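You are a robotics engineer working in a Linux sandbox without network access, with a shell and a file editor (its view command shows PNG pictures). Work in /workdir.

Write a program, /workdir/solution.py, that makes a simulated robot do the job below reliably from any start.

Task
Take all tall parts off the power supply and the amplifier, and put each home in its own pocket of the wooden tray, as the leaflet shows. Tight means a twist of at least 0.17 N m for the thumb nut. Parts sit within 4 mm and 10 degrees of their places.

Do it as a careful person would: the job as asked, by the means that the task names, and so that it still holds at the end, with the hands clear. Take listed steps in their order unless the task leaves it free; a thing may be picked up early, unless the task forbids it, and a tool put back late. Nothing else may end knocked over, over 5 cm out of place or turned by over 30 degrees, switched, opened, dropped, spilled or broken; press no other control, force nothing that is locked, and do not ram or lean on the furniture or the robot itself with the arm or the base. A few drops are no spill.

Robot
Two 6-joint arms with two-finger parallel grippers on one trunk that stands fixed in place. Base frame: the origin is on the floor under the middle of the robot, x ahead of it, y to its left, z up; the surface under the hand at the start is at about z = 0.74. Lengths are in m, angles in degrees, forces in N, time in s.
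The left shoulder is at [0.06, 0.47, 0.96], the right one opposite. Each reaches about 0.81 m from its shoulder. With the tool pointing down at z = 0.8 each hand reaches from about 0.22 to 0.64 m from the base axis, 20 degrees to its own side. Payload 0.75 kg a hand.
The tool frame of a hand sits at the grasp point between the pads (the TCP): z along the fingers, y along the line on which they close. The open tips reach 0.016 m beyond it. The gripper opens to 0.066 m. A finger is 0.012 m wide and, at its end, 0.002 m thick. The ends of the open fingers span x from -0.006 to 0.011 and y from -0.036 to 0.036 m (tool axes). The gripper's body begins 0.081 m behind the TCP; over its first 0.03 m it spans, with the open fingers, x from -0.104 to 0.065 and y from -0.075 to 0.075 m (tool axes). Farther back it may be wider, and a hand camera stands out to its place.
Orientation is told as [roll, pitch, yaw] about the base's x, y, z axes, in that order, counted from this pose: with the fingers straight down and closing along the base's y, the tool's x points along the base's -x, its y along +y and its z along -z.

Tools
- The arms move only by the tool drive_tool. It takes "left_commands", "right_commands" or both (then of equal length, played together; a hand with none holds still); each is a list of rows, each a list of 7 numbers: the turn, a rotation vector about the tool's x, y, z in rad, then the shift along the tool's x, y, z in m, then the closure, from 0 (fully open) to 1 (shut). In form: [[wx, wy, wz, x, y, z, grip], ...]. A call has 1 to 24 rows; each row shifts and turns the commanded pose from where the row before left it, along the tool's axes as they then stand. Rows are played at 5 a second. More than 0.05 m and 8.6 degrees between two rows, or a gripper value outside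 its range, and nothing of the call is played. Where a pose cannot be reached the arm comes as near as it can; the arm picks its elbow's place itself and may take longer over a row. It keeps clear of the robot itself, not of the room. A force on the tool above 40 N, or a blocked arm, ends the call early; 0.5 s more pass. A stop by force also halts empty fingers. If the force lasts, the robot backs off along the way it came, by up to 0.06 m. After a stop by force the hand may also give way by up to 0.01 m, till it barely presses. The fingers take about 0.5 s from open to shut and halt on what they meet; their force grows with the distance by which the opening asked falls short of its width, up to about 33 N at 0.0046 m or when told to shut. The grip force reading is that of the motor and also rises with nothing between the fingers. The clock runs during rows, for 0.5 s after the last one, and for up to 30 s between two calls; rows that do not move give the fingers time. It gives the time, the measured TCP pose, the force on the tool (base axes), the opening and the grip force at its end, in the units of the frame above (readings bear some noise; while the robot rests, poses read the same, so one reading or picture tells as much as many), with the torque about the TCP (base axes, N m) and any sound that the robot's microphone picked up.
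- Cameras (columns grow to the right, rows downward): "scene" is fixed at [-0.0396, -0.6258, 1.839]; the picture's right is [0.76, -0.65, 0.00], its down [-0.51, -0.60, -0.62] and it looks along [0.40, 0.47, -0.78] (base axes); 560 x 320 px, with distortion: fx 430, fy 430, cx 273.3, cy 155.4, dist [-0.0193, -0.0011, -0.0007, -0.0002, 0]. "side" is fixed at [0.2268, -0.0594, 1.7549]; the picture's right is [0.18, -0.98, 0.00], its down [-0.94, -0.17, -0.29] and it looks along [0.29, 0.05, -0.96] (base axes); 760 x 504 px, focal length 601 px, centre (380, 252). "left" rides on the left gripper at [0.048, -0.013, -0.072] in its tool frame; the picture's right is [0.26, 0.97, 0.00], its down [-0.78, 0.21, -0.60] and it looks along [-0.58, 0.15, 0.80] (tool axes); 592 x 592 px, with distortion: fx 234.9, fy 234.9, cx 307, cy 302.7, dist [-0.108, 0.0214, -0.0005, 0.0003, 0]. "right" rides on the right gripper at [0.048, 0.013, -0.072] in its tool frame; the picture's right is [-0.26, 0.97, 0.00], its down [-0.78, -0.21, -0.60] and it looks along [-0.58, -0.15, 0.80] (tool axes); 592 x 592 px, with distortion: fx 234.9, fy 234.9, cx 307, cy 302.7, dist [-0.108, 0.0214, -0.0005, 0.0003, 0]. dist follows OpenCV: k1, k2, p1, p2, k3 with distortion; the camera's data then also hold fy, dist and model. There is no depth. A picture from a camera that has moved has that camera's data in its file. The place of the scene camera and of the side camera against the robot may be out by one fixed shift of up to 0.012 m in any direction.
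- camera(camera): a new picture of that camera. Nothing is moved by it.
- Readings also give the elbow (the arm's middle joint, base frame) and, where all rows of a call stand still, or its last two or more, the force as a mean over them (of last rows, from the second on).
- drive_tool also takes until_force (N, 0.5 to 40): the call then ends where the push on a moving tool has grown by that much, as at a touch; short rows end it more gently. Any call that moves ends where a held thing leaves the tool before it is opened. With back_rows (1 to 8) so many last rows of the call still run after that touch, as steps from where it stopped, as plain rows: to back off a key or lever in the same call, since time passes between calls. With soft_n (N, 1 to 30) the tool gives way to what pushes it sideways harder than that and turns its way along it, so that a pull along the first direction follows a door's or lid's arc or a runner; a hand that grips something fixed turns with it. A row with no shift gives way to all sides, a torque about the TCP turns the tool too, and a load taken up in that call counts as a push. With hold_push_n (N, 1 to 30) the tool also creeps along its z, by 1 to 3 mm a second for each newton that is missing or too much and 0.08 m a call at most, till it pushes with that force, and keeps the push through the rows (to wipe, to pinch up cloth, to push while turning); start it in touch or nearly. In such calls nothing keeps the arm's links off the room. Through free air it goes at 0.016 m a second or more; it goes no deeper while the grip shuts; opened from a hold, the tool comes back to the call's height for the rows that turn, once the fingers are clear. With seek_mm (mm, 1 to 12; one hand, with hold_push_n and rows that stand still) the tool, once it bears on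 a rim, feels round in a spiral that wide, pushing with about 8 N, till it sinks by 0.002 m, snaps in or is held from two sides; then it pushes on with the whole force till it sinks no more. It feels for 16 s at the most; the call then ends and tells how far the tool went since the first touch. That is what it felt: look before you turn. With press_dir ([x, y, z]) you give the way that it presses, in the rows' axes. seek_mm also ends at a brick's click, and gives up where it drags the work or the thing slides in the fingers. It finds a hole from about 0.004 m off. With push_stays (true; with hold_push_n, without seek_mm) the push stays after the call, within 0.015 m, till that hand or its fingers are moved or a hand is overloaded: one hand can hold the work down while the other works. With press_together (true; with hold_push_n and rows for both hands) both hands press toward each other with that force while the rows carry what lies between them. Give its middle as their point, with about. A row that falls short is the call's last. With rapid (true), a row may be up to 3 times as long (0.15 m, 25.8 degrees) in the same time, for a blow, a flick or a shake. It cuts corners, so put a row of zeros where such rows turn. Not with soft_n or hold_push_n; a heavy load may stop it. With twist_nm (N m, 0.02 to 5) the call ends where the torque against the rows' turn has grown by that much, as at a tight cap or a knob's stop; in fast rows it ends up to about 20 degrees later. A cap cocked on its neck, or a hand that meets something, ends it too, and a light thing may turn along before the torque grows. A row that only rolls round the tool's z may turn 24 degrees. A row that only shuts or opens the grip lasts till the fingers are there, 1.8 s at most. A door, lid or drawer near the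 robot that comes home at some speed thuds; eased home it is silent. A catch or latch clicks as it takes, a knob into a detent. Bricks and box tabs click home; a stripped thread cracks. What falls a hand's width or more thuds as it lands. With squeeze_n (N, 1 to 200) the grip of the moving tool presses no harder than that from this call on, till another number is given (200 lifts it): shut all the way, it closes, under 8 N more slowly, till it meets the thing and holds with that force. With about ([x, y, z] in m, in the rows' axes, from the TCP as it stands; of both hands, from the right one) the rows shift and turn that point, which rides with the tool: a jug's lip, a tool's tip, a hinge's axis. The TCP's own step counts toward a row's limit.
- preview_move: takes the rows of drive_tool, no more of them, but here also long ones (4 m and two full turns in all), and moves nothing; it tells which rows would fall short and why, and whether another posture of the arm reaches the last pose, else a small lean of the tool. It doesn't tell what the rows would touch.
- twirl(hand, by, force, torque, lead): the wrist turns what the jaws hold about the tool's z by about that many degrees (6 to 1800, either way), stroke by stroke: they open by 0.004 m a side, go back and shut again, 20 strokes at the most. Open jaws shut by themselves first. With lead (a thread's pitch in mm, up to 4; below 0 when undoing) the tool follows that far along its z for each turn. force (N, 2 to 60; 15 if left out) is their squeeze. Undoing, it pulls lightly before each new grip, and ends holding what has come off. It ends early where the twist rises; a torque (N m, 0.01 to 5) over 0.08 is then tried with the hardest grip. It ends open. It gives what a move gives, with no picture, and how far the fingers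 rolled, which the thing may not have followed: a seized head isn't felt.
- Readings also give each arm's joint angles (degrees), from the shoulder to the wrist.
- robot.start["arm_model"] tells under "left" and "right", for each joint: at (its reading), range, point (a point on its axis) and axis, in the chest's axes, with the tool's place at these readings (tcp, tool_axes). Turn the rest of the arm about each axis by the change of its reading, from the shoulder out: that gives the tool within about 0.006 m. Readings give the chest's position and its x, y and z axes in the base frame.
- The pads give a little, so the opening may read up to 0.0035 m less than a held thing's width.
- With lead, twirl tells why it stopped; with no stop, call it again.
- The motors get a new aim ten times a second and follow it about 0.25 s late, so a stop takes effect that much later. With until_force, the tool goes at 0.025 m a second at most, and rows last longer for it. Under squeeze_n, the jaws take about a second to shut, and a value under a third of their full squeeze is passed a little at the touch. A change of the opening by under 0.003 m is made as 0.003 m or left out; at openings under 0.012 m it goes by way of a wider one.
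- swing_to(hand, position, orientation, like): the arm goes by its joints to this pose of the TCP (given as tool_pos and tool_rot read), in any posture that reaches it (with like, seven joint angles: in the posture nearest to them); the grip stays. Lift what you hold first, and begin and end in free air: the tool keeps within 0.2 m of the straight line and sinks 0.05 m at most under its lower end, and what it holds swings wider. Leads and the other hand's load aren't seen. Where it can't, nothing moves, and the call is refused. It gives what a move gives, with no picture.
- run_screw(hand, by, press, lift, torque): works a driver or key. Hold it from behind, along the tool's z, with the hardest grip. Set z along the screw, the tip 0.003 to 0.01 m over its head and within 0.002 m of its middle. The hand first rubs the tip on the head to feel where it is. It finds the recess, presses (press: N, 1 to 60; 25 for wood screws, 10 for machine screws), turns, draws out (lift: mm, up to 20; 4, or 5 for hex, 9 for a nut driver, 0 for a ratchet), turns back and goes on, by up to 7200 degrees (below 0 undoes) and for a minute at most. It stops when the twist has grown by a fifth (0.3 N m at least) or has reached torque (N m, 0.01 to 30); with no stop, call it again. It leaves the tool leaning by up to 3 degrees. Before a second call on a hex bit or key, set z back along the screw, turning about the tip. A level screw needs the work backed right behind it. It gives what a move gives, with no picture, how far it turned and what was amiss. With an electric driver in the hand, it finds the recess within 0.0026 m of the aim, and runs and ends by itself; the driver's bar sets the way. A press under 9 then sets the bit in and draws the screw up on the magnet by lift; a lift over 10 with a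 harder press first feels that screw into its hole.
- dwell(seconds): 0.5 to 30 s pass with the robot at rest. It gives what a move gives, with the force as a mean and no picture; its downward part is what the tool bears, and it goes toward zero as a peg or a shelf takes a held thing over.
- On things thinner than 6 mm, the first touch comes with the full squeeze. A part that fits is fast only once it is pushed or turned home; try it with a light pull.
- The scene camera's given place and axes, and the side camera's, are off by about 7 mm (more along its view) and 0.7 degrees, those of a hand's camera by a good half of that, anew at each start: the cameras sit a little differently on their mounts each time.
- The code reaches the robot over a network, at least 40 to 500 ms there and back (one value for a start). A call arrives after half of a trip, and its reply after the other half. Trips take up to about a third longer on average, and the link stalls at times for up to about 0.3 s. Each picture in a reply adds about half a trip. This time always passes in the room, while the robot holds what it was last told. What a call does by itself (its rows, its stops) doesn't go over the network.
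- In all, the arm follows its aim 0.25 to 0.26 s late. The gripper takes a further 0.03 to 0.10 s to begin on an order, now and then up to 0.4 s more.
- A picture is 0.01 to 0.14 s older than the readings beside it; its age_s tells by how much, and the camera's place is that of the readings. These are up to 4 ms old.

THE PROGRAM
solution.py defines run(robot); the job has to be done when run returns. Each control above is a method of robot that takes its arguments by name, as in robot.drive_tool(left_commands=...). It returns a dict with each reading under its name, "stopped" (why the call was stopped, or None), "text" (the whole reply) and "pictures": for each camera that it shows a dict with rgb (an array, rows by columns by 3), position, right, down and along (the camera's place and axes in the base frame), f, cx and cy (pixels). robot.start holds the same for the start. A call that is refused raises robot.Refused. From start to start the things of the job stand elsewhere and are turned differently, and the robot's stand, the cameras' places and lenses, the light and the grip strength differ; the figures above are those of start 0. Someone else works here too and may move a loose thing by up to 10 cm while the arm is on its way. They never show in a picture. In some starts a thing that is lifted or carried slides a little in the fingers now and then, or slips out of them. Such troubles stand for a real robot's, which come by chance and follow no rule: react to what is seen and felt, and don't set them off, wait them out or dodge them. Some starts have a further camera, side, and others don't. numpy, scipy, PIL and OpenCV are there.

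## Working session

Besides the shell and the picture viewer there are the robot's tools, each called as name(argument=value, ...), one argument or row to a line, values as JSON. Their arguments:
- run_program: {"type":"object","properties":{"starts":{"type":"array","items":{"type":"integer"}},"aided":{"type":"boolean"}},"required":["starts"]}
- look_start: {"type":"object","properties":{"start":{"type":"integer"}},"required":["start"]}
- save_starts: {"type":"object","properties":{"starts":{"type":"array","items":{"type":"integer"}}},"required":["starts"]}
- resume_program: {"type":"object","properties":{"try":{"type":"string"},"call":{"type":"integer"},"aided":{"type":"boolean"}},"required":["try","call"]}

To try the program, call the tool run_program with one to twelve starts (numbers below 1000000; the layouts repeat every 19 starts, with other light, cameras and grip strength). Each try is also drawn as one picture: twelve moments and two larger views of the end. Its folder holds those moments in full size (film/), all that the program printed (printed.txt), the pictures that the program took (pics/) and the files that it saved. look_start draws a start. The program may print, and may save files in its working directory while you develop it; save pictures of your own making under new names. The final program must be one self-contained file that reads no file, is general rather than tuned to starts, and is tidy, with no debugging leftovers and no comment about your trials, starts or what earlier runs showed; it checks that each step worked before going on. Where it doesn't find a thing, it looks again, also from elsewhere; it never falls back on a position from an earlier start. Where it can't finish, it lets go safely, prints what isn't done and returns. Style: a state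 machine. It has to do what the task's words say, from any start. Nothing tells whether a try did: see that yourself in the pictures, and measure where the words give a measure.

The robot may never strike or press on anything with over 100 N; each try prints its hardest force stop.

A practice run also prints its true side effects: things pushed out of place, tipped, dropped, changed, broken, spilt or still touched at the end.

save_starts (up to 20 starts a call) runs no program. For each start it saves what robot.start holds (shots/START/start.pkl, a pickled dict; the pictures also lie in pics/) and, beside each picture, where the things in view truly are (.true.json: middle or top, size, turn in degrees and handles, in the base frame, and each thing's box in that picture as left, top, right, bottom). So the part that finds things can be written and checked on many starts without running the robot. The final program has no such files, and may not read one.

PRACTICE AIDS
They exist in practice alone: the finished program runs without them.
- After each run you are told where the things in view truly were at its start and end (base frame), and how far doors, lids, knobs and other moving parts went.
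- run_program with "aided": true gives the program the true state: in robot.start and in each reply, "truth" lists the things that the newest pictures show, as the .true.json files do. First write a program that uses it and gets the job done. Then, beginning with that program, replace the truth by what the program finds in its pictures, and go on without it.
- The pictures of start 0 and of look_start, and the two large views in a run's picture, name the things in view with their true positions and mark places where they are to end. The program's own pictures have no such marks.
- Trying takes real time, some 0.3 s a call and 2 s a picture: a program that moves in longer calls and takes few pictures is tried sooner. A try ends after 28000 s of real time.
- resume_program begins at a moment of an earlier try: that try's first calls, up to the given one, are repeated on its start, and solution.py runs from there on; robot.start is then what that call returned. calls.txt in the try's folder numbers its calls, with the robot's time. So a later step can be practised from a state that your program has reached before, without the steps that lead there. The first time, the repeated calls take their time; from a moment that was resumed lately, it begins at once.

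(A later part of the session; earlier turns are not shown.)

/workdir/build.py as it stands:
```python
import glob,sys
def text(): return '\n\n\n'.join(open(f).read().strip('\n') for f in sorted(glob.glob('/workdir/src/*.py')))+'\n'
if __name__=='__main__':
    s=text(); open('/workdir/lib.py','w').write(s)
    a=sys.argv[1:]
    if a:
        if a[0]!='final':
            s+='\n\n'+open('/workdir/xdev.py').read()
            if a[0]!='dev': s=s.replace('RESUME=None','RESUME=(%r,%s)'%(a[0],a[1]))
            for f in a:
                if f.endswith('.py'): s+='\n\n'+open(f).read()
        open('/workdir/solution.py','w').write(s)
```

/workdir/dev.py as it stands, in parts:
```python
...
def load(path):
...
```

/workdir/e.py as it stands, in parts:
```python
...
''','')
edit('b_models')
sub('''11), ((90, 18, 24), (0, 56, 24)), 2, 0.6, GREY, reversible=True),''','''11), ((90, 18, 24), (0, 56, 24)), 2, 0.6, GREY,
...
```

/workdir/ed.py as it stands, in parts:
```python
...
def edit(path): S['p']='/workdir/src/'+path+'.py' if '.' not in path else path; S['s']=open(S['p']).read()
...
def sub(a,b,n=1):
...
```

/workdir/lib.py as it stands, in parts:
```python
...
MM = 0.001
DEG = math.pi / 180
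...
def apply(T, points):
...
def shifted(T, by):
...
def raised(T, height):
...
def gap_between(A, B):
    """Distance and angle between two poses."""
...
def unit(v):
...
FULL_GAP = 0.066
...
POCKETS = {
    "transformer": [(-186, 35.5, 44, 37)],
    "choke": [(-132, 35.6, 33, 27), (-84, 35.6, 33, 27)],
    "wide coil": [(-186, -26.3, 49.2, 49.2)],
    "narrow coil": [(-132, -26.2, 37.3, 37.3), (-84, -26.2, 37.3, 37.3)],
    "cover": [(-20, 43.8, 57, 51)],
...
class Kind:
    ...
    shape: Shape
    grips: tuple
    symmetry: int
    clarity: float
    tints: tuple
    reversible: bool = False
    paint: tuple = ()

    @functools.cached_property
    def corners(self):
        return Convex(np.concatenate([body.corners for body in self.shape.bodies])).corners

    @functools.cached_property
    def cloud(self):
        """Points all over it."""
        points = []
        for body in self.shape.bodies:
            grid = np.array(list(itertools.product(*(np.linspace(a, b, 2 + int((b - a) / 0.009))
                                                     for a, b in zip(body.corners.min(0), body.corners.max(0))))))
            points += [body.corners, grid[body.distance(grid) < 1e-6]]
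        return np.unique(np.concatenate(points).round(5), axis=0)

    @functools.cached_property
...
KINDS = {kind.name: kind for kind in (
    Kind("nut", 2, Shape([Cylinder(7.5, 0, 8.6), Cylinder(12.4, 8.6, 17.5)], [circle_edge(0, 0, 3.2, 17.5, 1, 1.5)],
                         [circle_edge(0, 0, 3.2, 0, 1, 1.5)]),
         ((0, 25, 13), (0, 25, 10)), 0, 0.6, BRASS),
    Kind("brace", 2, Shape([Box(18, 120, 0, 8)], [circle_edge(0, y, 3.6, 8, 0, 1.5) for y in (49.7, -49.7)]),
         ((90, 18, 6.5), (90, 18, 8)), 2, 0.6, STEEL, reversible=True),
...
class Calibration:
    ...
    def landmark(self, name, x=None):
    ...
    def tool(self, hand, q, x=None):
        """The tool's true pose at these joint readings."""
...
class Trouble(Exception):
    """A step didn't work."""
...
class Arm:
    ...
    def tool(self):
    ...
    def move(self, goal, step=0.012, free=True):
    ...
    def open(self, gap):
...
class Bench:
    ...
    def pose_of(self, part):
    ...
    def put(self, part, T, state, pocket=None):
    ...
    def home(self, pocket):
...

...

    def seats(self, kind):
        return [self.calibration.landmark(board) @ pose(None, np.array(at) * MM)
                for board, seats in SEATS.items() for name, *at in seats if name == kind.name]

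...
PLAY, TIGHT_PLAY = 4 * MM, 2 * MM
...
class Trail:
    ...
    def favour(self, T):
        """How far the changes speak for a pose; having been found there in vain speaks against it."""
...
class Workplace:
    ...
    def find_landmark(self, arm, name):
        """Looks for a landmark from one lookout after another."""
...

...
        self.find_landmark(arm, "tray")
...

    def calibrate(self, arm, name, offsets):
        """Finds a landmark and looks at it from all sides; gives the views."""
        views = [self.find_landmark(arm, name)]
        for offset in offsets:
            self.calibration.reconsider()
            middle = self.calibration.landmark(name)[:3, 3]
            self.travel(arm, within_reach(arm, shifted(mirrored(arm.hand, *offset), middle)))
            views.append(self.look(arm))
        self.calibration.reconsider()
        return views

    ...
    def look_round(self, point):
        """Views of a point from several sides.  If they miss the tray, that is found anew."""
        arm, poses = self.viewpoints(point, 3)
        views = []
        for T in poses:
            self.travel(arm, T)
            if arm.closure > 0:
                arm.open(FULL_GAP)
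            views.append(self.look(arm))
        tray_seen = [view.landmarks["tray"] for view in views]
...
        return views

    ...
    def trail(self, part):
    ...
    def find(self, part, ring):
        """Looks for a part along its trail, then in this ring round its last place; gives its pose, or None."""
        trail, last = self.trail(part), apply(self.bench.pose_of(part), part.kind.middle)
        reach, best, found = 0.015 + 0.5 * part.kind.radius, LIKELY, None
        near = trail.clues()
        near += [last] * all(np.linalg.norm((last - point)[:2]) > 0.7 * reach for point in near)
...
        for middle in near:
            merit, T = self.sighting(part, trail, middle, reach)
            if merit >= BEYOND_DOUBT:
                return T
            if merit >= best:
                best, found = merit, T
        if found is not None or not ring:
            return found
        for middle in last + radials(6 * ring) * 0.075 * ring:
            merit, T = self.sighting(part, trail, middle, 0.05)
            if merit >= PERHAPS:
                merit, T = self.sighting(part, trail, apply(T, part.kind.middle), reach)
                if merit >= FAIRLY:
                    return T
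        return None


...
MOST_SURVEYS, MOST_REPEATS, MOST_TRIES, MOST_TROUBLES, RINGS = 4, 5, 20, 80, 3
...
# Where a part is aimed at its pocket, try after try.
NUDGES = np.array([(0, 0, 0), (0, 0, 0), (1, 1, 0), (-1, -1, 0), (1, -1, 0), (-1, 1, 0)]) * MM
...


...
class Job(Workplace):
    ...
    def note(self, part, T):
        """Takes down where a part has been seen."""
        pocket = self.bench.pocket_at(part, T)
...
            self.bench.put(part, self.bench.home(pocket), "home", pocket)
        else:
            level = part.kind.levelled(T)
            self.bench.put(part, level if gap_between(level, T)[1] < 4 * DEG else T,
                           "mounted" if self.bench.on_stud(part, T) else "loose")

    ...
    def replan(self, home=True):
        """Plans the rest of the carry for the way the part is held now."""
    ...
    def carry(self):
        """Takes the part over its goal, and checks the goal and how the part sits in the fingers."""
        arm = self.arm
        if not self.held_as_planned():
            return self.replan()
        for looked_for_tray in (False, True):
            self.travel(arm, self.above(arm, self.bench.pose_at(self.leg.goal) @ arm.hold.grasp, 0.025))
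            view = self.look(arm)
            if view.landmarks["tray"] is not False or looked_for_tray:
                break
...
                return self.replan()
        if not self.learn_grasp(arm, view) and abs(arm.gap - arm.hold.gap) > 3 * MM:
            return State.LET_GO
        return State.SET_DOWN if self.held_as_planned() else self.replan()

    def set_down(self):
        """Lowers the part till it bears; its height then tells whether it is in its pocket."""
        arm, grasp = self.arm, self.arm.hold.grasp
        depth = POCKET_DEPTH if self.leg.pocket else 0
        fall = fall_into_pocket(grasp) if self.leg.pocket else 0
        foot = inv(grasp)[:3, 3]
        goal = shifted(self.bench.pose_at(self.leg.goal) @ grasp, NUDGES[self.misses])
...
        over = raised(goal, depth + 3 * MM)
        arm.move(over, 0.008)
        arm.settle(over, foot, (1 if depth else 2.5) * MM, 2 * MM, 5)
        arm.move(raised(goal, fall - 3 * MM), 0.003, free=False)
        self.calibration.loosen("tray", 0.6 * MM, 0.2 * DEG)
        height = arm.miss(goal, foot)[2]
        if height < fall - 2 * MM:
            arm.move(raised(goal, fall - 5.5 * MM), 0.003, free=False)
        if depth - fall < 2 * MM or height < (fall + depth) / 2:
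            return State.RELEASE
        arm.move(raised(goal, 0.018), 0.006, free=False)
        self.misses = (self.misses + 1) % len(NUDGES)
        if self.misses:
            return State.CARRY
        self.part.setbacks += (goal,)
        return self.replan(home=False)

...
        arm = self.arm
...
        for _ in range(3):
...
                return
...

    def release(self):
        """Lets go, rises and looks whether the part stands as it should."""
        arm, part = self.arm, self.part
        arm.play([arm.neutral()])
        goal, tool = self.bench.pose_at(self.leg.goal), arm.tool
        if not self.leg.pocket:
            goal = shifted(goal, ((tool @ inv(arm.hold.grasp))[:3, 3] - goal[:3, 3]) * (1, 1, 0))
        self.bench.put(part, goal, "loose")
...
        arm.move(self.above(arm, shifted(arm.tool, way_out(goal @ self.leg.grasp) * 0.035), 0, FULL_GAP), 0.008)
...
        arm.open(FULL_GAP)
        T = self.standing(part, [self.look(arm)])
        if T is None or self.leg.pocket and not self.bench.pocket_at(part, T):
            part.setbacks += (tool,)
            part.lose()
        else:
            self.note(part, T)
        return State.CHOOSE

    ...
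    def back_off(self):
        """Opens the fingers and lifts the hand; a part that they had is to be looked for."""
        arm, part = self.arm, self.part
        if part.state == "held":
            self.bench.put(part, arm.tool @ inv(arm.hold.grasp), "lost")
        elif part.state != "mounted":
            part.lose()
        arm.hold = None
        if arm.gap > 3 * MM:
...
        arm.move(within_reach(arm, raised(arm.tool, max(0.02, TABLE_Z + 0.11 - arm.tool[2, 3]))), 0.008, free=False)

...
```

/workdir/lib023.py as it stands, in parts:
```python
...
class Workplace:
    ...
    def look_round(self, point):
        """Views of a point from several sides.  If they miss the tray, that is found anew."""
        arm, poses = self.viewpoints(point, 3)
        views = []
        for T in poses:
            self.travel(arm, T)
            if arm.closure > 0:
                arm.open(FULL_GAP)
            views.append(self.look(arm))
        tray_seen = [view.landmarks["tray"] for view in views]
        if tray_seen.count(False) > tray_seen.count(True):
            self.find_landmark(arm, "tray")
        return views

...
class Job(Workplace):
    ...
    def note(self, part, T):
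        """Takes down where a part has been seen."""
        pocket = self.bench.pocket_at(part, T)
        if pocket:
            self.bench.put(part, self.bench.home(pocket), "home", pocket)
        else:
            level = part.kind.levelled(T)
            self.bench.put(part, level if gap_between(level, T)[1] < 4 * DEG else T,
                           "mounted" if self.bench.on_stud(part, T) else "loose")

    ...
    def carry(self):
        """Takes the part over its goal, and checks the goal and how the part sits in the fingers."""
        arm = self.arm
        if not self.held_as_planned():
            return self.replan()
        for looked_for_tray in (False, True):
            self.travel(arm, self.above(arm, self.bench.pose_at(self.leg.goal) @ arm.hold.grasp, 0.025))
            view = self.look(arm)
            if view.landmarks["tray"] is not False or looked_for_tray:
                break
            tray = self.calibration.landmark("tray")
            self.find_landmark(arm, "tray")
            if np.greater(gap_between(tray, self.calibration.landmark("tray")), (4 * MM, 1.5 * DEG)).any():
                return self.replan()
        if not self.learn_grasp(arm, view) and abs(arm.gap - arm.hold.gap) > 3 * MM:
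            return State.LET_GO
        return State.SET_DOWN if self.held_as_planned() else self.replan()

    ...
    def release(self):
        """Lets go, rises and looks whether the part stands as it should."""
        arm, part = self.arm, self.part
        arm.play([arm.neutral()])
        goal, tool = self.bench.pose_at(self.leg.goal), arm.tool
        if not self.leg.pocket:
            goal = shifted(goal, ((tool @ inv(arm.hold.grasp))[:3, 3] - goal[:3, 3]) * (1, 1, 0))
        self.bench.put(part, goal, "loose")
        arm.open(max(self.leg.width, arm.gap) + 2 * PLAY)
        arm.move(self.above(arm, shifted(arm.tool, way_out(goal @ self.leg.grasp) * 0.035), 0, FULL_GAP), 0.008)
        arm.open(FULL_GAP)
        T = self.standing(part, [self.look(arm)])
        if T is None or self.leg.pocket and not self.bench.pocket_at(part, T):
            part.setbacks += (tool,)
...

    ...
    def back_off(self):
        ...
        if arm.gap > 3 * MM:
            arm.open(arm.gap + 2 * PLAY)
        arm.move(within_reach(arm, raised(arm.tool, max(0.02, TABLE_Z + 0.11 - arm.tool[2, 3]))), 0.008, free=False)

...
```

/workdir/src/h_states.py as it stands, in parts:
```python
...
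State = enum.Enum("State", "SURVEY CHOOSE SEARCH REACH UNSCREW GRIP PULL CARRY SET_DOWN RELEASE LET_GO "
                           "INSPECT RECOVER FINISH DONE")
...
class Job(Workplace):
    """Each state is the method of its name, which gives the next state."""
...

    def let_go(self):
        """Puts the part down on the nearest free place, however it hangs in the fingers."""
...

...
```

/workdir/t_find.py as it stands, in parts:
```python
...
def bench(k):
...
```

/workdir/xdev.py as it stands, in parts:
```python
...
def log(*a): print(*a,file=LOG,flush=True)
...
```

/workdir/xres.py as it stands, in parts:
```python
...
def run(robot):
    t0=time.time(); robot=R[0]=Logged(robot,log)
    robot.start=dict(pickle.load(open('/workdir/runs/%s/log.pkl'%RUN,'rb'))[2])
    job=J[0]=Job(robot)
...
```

```bash
cd /workdir && diff -rq src src_023 && echo "src unchanged"; cmp solution.py lib023.py && echo "solution = lib023"
python3 - <<'EOF'
from ed import *
edit('b_models')
sub('''    @functools.cached_property
    def turns(self):''','''    @functools.cached_property
    def rattles(self):
        """Whether its pocket is so roomy that it may sit too far off its place in a corner."""
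        return min(POCKETS[self.name][0][2:]) * MM - np.ptp(self.corners, axis=0)[:2].min() > 5 * MM

    @functools.cached_property
    def turns(self):''')

edit('e_bench')
sub('''    def seats(self, kind):''','''    def cornered(self, part, T, pocket):
        """Whether at this pose the part sits in a corner of a roomy pocket."""
        off = apply(T, part.kind.middle) - apply(self.home(pocket), part.kind.middle)
        return part.kind.rattles and np.linalg.norm(off[:2]) > 2.9 * MM

    def seats(self, kind):''')

edit('g_work')
sub('''    def calibrate(self, arm, name, offsets):''','''    def tray_has_moved(self, arm):
        """Finds the tray anew and tells whether it stands elsewhere."""
        before = self.calibration.landmark("tray")
        self.find_landmark(arm, "tray")
        return np.greater(gap_between(before, self.calibration.landmark("tray")), (4 * MM, 1.5 * DEG)).any()

    def calibrate(self, arm, name, offsets):''')
sub('''        if tray_seen.count(False) > tray_seen.count(True):
            self.find_landmark(arm, "tray")
''','''        if tray_seen.count(False) > tray_seen.count(True) and self.tray_has_moved(arm):
            raise Trouble("the tray has moved")
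''')
sub('''        near += [last] * all(np.linalg.norm((last - point)[:2]) > 0.7 * reach for point in near)
''','''        near += [last] * all(np.linalg.norm((last - point)[:2]) > 0.7 * reach for point in near)
        if trail.favour(self.bench.pose_of(part)) > 0:
            near.sort(key=lambda point: np.linalg.norm((last - point)[:2]) > 0.7 * reach)
''')

edit('h_states')
sub('''NUDGES = np.array([(0, 0, 0), (0, 0, 0), (1, 1, 0), (-1, -1, 0), (1, -1, 0), (-1, 1, 0)]) * MM
''','''NUDGES = np.array([(0, 0, 0), (0, 0, 0), (1, 1, 0), (-1, -1, 0), (1, -1, 0), (-1, 1, 0)]) * MM
# How far the soft arm slides away from its shoulder as it presses down.
SLIDE = 1.2 * MM
''')
sub('''        if pocket:
            self.bench.put(part, self.bench.home(pocket), "home", pocket)
''','''        if pocket and not (self.bench.cornered(part, T, pocket) and part.tries < MOST_TRIES // 2):
            self.bench.put(part, self.bench.home(pocket), "home", pocket)
''')
sub('''            tray = self.calibration.landmark("tray")
            self.find_landmark(arm, "tray")
            if np.greater(gap_between(tray, self.calibration.landmark("tray")), (4 * MM, 1.5 * DEG)).any():
                return self.replan()
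''','''            if self.tray_has_moved(arm):
                return self.replan()
''')
sub('''        over = raised(goal, depth + 3 * MM)
''','''        if self.leg.pocket and self.part.kind.rattles:
            goal = shifted(goal, SLIDE * unit((arm.shoulder - goal)[:3, 3] * (1, 1, 0)))
        over = raised(goal, depth + 3 * MM)
''')
sub('''    def release(self):''','''    def let_loose(self, gap):
        """Opens the fingers.  If a pocket's walls stop them they would hold the tray, so they ease off and rise."""
        arm = self.arm
        arm.open(gap)
        for _ in range(3):
            if arm.gap > min(gap, FULL_GAP - 3 * MM) - 1.5 * MM:
                return
            arm.open(arm.gap - 3 * MM)
            arm.move(raised(arm.tool, 4 * MM), 0.004, free=False)
            arm.open(gap)

    def release(self):''')
sub('''        arm.open(max(self.leg.width, arm.gap) + 2 * PLAY)
''','''        self.let_loose(max(self.leg.width, arm.gap) + 2 * PLAY)
''')
sub('''0, FULL_GAP), 0.008)
        arm.open(FULL_GAP)
''','''0, FULL_GAP), 0.008)
        if arm.tool[2, 3] < tool[2, 3] + 0.02:
            raise Trouble("the hand doesn't come free")
        arm.open(FULL_GAP)
''')
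sub('''            arm.open(arm.gap + 2 * PLAY)
''','''            self.let_loose(arm.gap + 2 * PLAY)
''')
EOF
python3 build.py && python3 -c "
from lib import *
print({k.name:k.rattles for k in KINDS.values()})" && diff -r src_023 src | grep -c '^[<>]'; grep -n "def landmark" -A6 src/c_vision.py
```

```text
src unchanged
solution = lib023
{'nut': np.False_, 'brace': np.False_, 'cover': np.False_, 'narrow coil': np.True_, 'wide coil': np.True_, 'choke': np.False_, 'transformer': np.False_, 'short block': np.False_, 'slim capacitor': np.False_, 'long block': np.False_, 'fat capacitor': np.False_}
49
365:    def landmark(self, name, x=None):
366-        u, v, yaw = (self.x if x is None else x)[self.slots[name]]
367-        return flat_pose(u, v, LANDMARK_Z[name], yaw)
368-
369-    def shoulder(self, hand, x=None):
370-        own = (self.x if x is None else x)[self.slots[hand]]
371-        return pose(rot_x(own[13]) @ rot_y(own[14]), self.shoulders[hand] + own[10:13])
```

```bash
cd /workdir && python3 - <<'EOF'
from ed import *
edit('h_states')
sub("part.tries < MOST_TRIES // 2):","part.tries < MOST_TRIES - 4):")
EOF
cat > xreplay.py <<'EOF'
# dev only: feed a logged try's replies up to call UPTO, then go on live (use with resume_program)
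RUN,UPTO='027_start5478',477
class Replay:
    def __init__(s,robot,done):
        s._r=robot; s.Refused=robot.Refused; s._f=open('/workdir/runs/%s/log.pkl'%RUN,'rb'); s.start=pickle.load(s._f)[2]; s._n=0; s._done=done
    def __getattr__(s,name):
        def g(**kw):
            if s._n>=UPTO: return getattr(s._r,name)(**kw)
            c,k,r,s._n=pickle.load(s._f)
            assert c==name,(c,name,s._n)
            if s._n>=UPTO: s._done()
            return r
        return g
_run=run
def run(robot):
    global SLIDE
    keep=SLIDE,Bench.cornered,Job.release
    def done():
        global SLIDE
        SLIDE,Bench.cornered,Job.release=keep; log('=== LIVE')
    SLIDE=0; Bench.cornered=lambda *a: False
    if UPTO>477:
        import textwrap
        s=open('/workdir/src_023/h_states.py').read(); ns={}
        exec(textwrap.dedent(s[s.index('    def release('):s.index('    def let_go(')]),globals(),ns); Job.release=ns['release']
    _run(Replay(robot,done))
def stop_after_step(self): raise KeyError('stop')
_choose=Job.choose
def choose(self):
    if R[0].n>UPTO+10 and all(p.state=='home' for p in self.bench.parts if p.kind.name=='narrow coil'): return State.FINISH
    return _choose(self)
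Job.choose=choose
EOF
python3 build.py dev xreplay.py
```

```text
(no output)
```

resume_program(
  try="027_start5478",
  call=477,
  aided=true,
)

```text
start 5478: the program ran to its end; ended at 1175 s after 27 calls; force stops 0; side effects: none; picture: runs/028_start5478/film.png
truly, at the start (base frame, m): pocket tray middle [0.551, 0.021, 0.746], turned -89.0 degrees; main transformer middle [0.51, 0.383, 0.764], turned -90.0 degrees; little choke middle [0.578, 0.3, 0.76], turned -90.0 degrees; little choke middle [0.442, 0.3, 0.76], turned -90.0 degrees; wide ring coil middle [0.51, 0.3, 0.755], turned -90.0 degrees; narrow ring coil middle [0.442, -0.291, 0.753], turned -90.0 degrees; narrow ring coil middle [0.442, -0.399, 0.753], turned -90.0 degrees; long cooling block middle [0.566, -0.291, 0.764], turned -90.0 degrees; long cooling block middle [0.566, -0.399, 0.764], turned -90.0 degrees; short cooling block middle [0.465, -0.345, 0.759], turned -90.0 degrees; fat capacitor middle [0.58, -0.345, 0.765], turned -90.0 degrees; fat capacitor middle [0.526, -0.345, 0.765], turned -90.0 degrees; slim capacitor middle [0.499, -0.291, 0.759], turned -90.0 degrees; slim capacitor middle [0.499, -0.399, 0.759], turned -90.0 degrees; shield cover middle [0.492, 0.465, 0.761], turned 28.0 degrees; steel brace middle [0.51, 0.383, 0.793], turned -90.0 degrees
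truly, at the end (base frame, m): pocket tray middle [0.551, 0.022, 0.746], turned -89.0 degrees; main transformer middle [0.51, 0.383, 0.764], turned -90.0 degrees; little choke middle [0.578, 0.3, 0.76], turned -90.0 degrees; little choke middle [0.442, 0.3, 0.76], turned -90.0 degrees; wide ring coil middle [0.524, 0.206, 0.755], turned -103.0 degrees; narrow ring coil middle [0.525, 0.105, 0.753], turned -59.0 degrees; narrow ring coil middle [0.524, 0.154, 0.753], turned -31.0 degrees; long cooling block middle [0.566, -0.291, 0.764], turned -90.0 degrees; long cooling block middle [0.566, -0.399, 0.764], turned -90.0 degrees; short cooling block middle [0.465, -0.345, 0.759], turned -90.0 degrees; fat capacitor middle [0.58, -0.345, 0.765], turned -90.0 degrees; fat capacitor middle [0.526, -0.345, 0.765], turned -90.0 degrees; slim capacitor middle [0.499, -0.291, 0.759], turned -90.0 degrees; slim capacitor middle [0.499, -0.399, 0.759], turned -90.0 degrees; shield cover middle [0.596, 0.041, 0.767], turned 91.0 degrees; steel brace middle [0.56, -0.018, 0.75], turned 90.0 degrees
Not in the tray: choke, choke, transformer, slim capacitor, slim capacitor, fat capacitor, fat capacitor, short block, long block, long block
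```

```bash
cd /workdir && python3 - <<'EOF'
import pickle,numpy as np
f=open('runs/028_start5478/log.pkl','rb')
while True:
    try: c,kw,r,n=pickle.load(f)
    except EOFError: break
    if n!='' and 476<=n<=485 and c=='drive_tool':
        rows=kw['left_commands']; print(n,'asked %.1f'%(66*(1-rows[-1][6])),'gap %.1f'%(1e3*r['left_finger_gap']),r['left_tool_pos'],r['stopped'])
EOF
sed -n '/=== LIVE/,$p' runs/028_start5478/log.txt | grep -E "fit|!!|=>" | cut -c1-120; sed -i "s/^RUN,UPTO=.*/RUN,UPTO='027_start5478',489/" xreplay.py && python3 build.py dev xreplay.py
```

```text
476 asked 0.0 gap 32.5 [0.5277, 0.1081, 0.7656] None
477 asked 0.0 gap 32.5 [0.5277, 0.1081, 0.7654] None
478 asked 41.0 gap 41.3 [0.528, 0.1082, 0.7674] None
479 asked 41.0 gap 41.5 [0.5278, 0.1083, 0.8016] None
480 asked 66.0 gap 66.0 [0.5277, 0.1077, 0.8025] None
482 asked 66.0 gap 66.0 [0.2831, 0.3233, 1.138] None
    fit narrow coil [481] 0.52 61 | 1.6 -0.1 0.1 | -0.0 -0.0 0.0
    fit narrow coil [481] 0.55 61 | 0.9 0.2 1.6 | 1.1 1.2 0.0
  => 0s wide coil mounted left lean 0 cost 0.0  home
    fit wide coil [487] 0.43 86 | 0.1 0.1 0.0 | -0.0 -0.0 -0.0
    fit wide coil [503] 0.50 86 | 2.3 -1.2 0.0 | 0.0 0.0 0.0
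    fit wide coil [503] 0.51 86 | 2.4 -1.3 -0.1 | 0.4 1.1 0.0
```

resume_program(
  try="027_start5478",
  call=489,
  aided=true,
)

```text
start 5478: the program ran to its end; ended at 1205 s after 24 calls; force stops 4, the hardest at 40 N; side effects: none; picture: runs/029_start5478/film.png
truly, at the start (base frame, m): pocket tray middle [0.551, 0.021, 0.746], turned -89.0 degrees; main transformer middle [0.51, 0.383, 0.764], turned -90.0 degrees; little choke middle [0.578, 0.3, 0.76], turned -90.0 degrees; little choke middle [0.442, 0.3, 0.76], turned -90.0 degrees; wide ring coil middle [0.51, 0.3, 0.755], turned -90.0 degrees; narrow ring coil middle [0.442, -0.291, 0.753], turned -90.0 degrees; narrow ring coil middle [0.442, -0.399, 0.753], turned -90.0 degrees; long cooling block middle [0.566, -0.291, 0.764], turned -90.0 degrees; long cooling block middle [0.566, -0.399, 0.764], turned -90.0 degrees; short cooling block middle [0.465, -0.345, 0.759], turned -90.0 degrees; fat capacitor middle [0.58, -0.345, 0.765], turned -90.0 degrees; fat capacitor middle [0.526, -0.345, 0.765], turned -90.0 degrees; slim capacitor middle [0.499, -0.291, 0.759], turned -90.0 degrees; slim capacitor middle [0.499, -0.399, 0.759], turned -90.0 degrees; shield cover middle [0.492, 0.465, 0.761], turned 28.0 degrees; steel brace middle [0.51, 0.383, 0.793], turned -90.0 degrees
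truly, at the end (base frame, m): pocket tray middle [0.495, 0.044, 0.746], turned -90.0 degrees; main transformer middle [0.51, 0.383, 0.764], turned -90.0 degrees; little choke middle [0.578, 0.3, 0.76], turned -90.0 degrees; little choke middle [0.442, 0.3, 0.76], turned -90.0 degrees; wide ring coil middle [0.51, 0.3, 0.755], turned -90.0 degrees; narrow ring coil middle [0.471, 0.127, 0.753], turned -60.0 degrees; narrow ring coil middle [0.471, 0.177, 0.753], turned -32.0 degrees; long cooling block middle [0.566, -0.291, 0.764], turned -90.0 degrees; long cooling block middle [0.566, -0.399, 0.764], turned -90.0 degrees; short cooling block middle [0.465, -0.345, 0.759], turned -90.0 degrees; fat capacitor middle [0.58, -0.345, 0.765], turned -90.0 degrees; fat capacitor middle [0.526, -0.345, 0.765], turned -90.0 degrees; slim capacitor middle [0.499, -0.291, 0.759], turned -90.0 degrees; slim capacitor middle [0.499, -0.399, 0.759], turned -90.0 degrees; shield cover middle [0.54, 0.064, 0.767], turned 90.0 degrees; steel brace middle [0.504, 0.006, 0.75], turned 90.0 degrees
choose: stopped in row 6 (left hand): the force on the tool passed its limit at 40 N (the readings are from after the stop); the commanded pose is now the measured one
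choose: stopped in row 6 (left hand): the force on the tool passed its limit at 40 N (the readings are from after the stop); the commanded pose is now the measured one
choose: stopped in row 6 (left hand): the force on the tool passed its limit at 40 N (the readings are from after the stop); the commanded pose is now the measured one
choose: stopped in row 6 (left hand): the force on the tool passed its limit at 40 N (the readings are from after the stop); the commanded pose is now the measured one
search: the tray has moved
Not in the tray: wide coil, choke, choke, transformer, slim capacitor, slim capacitor, fat capacitor, fat capacitor, short block, long block, long block
```

```bash
cd /workdir; sed -n '/=== LIVE/,$p' runs/029_start5478/log.txt | grep -E "hunt|found|!!" | cut -c1-150; sed -i "s/^RUN,UPTO=.*/RUN,UPTO='027_start5478',478/; s/if UPTO>477:/if UPTO>478:/" xreplay.py && python3 build.py dev xreplay.py && grep -n "UPTO=\|UPTO>4" solution.py
```

```text
  !! refound tray 501 [0.5068 0.0452] -89.7
  !! search narrow coil 501 the tray has moved
    hunt narrow coil [507, 509, 512] 7s M 1.53 (0.58 183, fav 0.25) [0.482, 0.129, 0.754] tilt 3 yaw -60 TRUE d [11, 2, 1] tilt 0 yaw -60.0
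  found narrow coil [0.482, 0.129, 0.754] tilt 3 yaw -60 TRUE d [11, 2, 1] tilt 0 yaw -60.0
2564:RUN,UPTO='027_start5478',478
2584:    if UPTO>478:
```

resume_program(
  try="027_start5478",
  call=478,
  aided=true,
)

```text
start 5478: the program ran to its end; ended at 1179 s after 29 calls; force stops 0; side effects: none; picture: runs/030_start5478/film.png
truly, at the start (base frame, m): pocket tray middle [0.551, 0.021, 0.746], turned -89.0 degrees; main transformer middle [0.51, 0.383, 0.764], turned -90.0 degrees; little choke middle [0.578, 0.3, 0.76], turned -90.0 degrees; little choke middle [0.442, 0.3, 0.76], turned -90.0 degrees; wide ring coil middle [0.51, 0.3, 0.755], turned -90.0 degrees; narrow ring coil middle [0.442, -0.291, 0.753], turned -90.0 degrees; narrow ring coil middle [0.442, -0.399, 0.753], turned -90.0 degrees; long cooling block middle [0.566, -0.291, 0.764], turned -90.0 degrees; long cooling block middle [0.566, -0.399, 0.764], turned -90.0 degrees; short cooling block middle [0.465, -0.345, 0.759], turned -90.0 degrees; fat capacitor middle [0.58, -0.345, 0.765], turned -90.0 degrees; fat capacitor middle [0.526, -0.345, 0.765], turned -90.0 degrees; slim capacitor middle [0.499, -0.291, 0.759], turned -90.0 degrees; slim capacitor middle [0.499, -0.399, 0.759], turned -90.0 degrees; shield cover middle [0.492, 0.465, 0.761], turned 28.0 degrees; steel brace middle [0.51, 0.383, 0.793], turned -90.0 degrees
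truly, at the end (base frame, m): pocket tray middle [0.552, 0.02, 0.746], turned -89.0 degrees; main transformer middle [0.51, 0.383, 0.764], turned -90.0 degrees; little choke middle [0.578, 0.3, 0.76], turned -90.0 degrees; little choke middle [0.442, 0.3, 0.76], turned -90.0 degrees; wide ring coil middle [0.524, 0.208, 0.755], turned -104.0 degrees; narrow ring coil middle [0.526, 0.103, 0.753], turned -60.0 degrees; narrow ring coil middle [0.526, 0.153, 0.753], turned -31.0 degrees; long cooling block middle [0.566, -0.291, 0.764], turned -90.0 degrees; long cooling block middle [0.566, -0.399, 0.764], turned -90.0 degrees; short cooling block middle [0.465, -0.345, 0.759], turned -90.0 degrees; fat capacitor middle [0.58, -0.345, 0.765], turned -90.0 degrees; fat capacitor middle [0.526, -0.345, 0.765], turned -90.0 degrees; slim capacitor middle [0.499, -0.291, 0.759], turned -90.0 degrees; slim capacitor middle [0.499, -0.399, 0.759], turned -90.0 degrees; shield cover middle [0.597, 0.04, 0.767], turned 90.0 degrees; steel brace middle [0.561, -0.019, 0.75], turned 90.0 degrees
Not in the tray: choke, choke, transformer, slim capacitor, slim capacitor, fat capacitor, fat capacitor, short block, long block, long block
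```

```bash
cd /workdir && python3 build.py final && d=$(ls -d runs/*_start5478 | tail -1) && echo $d && python3 - $d <<'EOF'
import pickle,sys
f=open(sys.argv[1]+'/log.pkl','rb')
while True:
    try: c,kw,r,n=pickle.load(f)
    except EOFError: break
    if n!='' and 477<=n<=488 and c=='drive_tool' and 'left_commands' in kw:
        rows=kw['left_commands']; print(n,'asked %.1f'%(66*(1-rows[-1][6])),'gap %.1f'%(1e3*r['left_finger_gap']),r['left_tool_pos'],r['stopped'])
EOF
sed -n '/=== LIVE/,$p' $d/log.txt | grep -E "fit|!!|=>" | cut -c1-120
```

```text
runs/030_start5478
477 asked 0.0 gap 32.5 [0.5277, 0.1081, 0.7654] None
478 asked 41.0 gap 36.0 [0.5276, 0.1084, 0.7652] None
479 asked 33.0 gap 33.0 [0.5274, 0.108, 0.7651] None
480 asked 33.0 gap 33.0 [0.5283, 0.1083, 0.7694] None
481 asked 41.0 gap 41.0 [0.5283, 0.1076, 0.77] None
482 asked 41.0 gap 41.0 [0.5285, 0.1078, 0.8053] None
483 asked 66.0 gap 66.0 [0.5293, 0.1074, 0.8066] None
485 asked 66.0 gap 66.0 [0.2831, 0.3239, 1.137] None
    fit narrow coil [484] 0.51 61 | 2.5 -1.1 0.1 | 0.0 -0.0 0.0
    fit narrow coil [484] 0.53 61 | 1.6 -0.9 1.9 | 0.7 0.4 0.0
  => 0s wide coil mounted left lean 0 cost 0.0  home
    fit wide coil [490] 0.44 86 | 0.2 0.1 0.0 | -0.0 -0.0 0.0
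    fit wide coil [506] 0.43 86 | 0.6 1.1 -0.0 | 0.0 0.0 0.0
    fit wide coil [506] 0.47 86 | -0.8 1.7 2.3 | -0.1 -3.2 -0.0
```

```bash
cd /workdir && python3 build.py dev && grep -c Replay solution.py
```

```text
0
```

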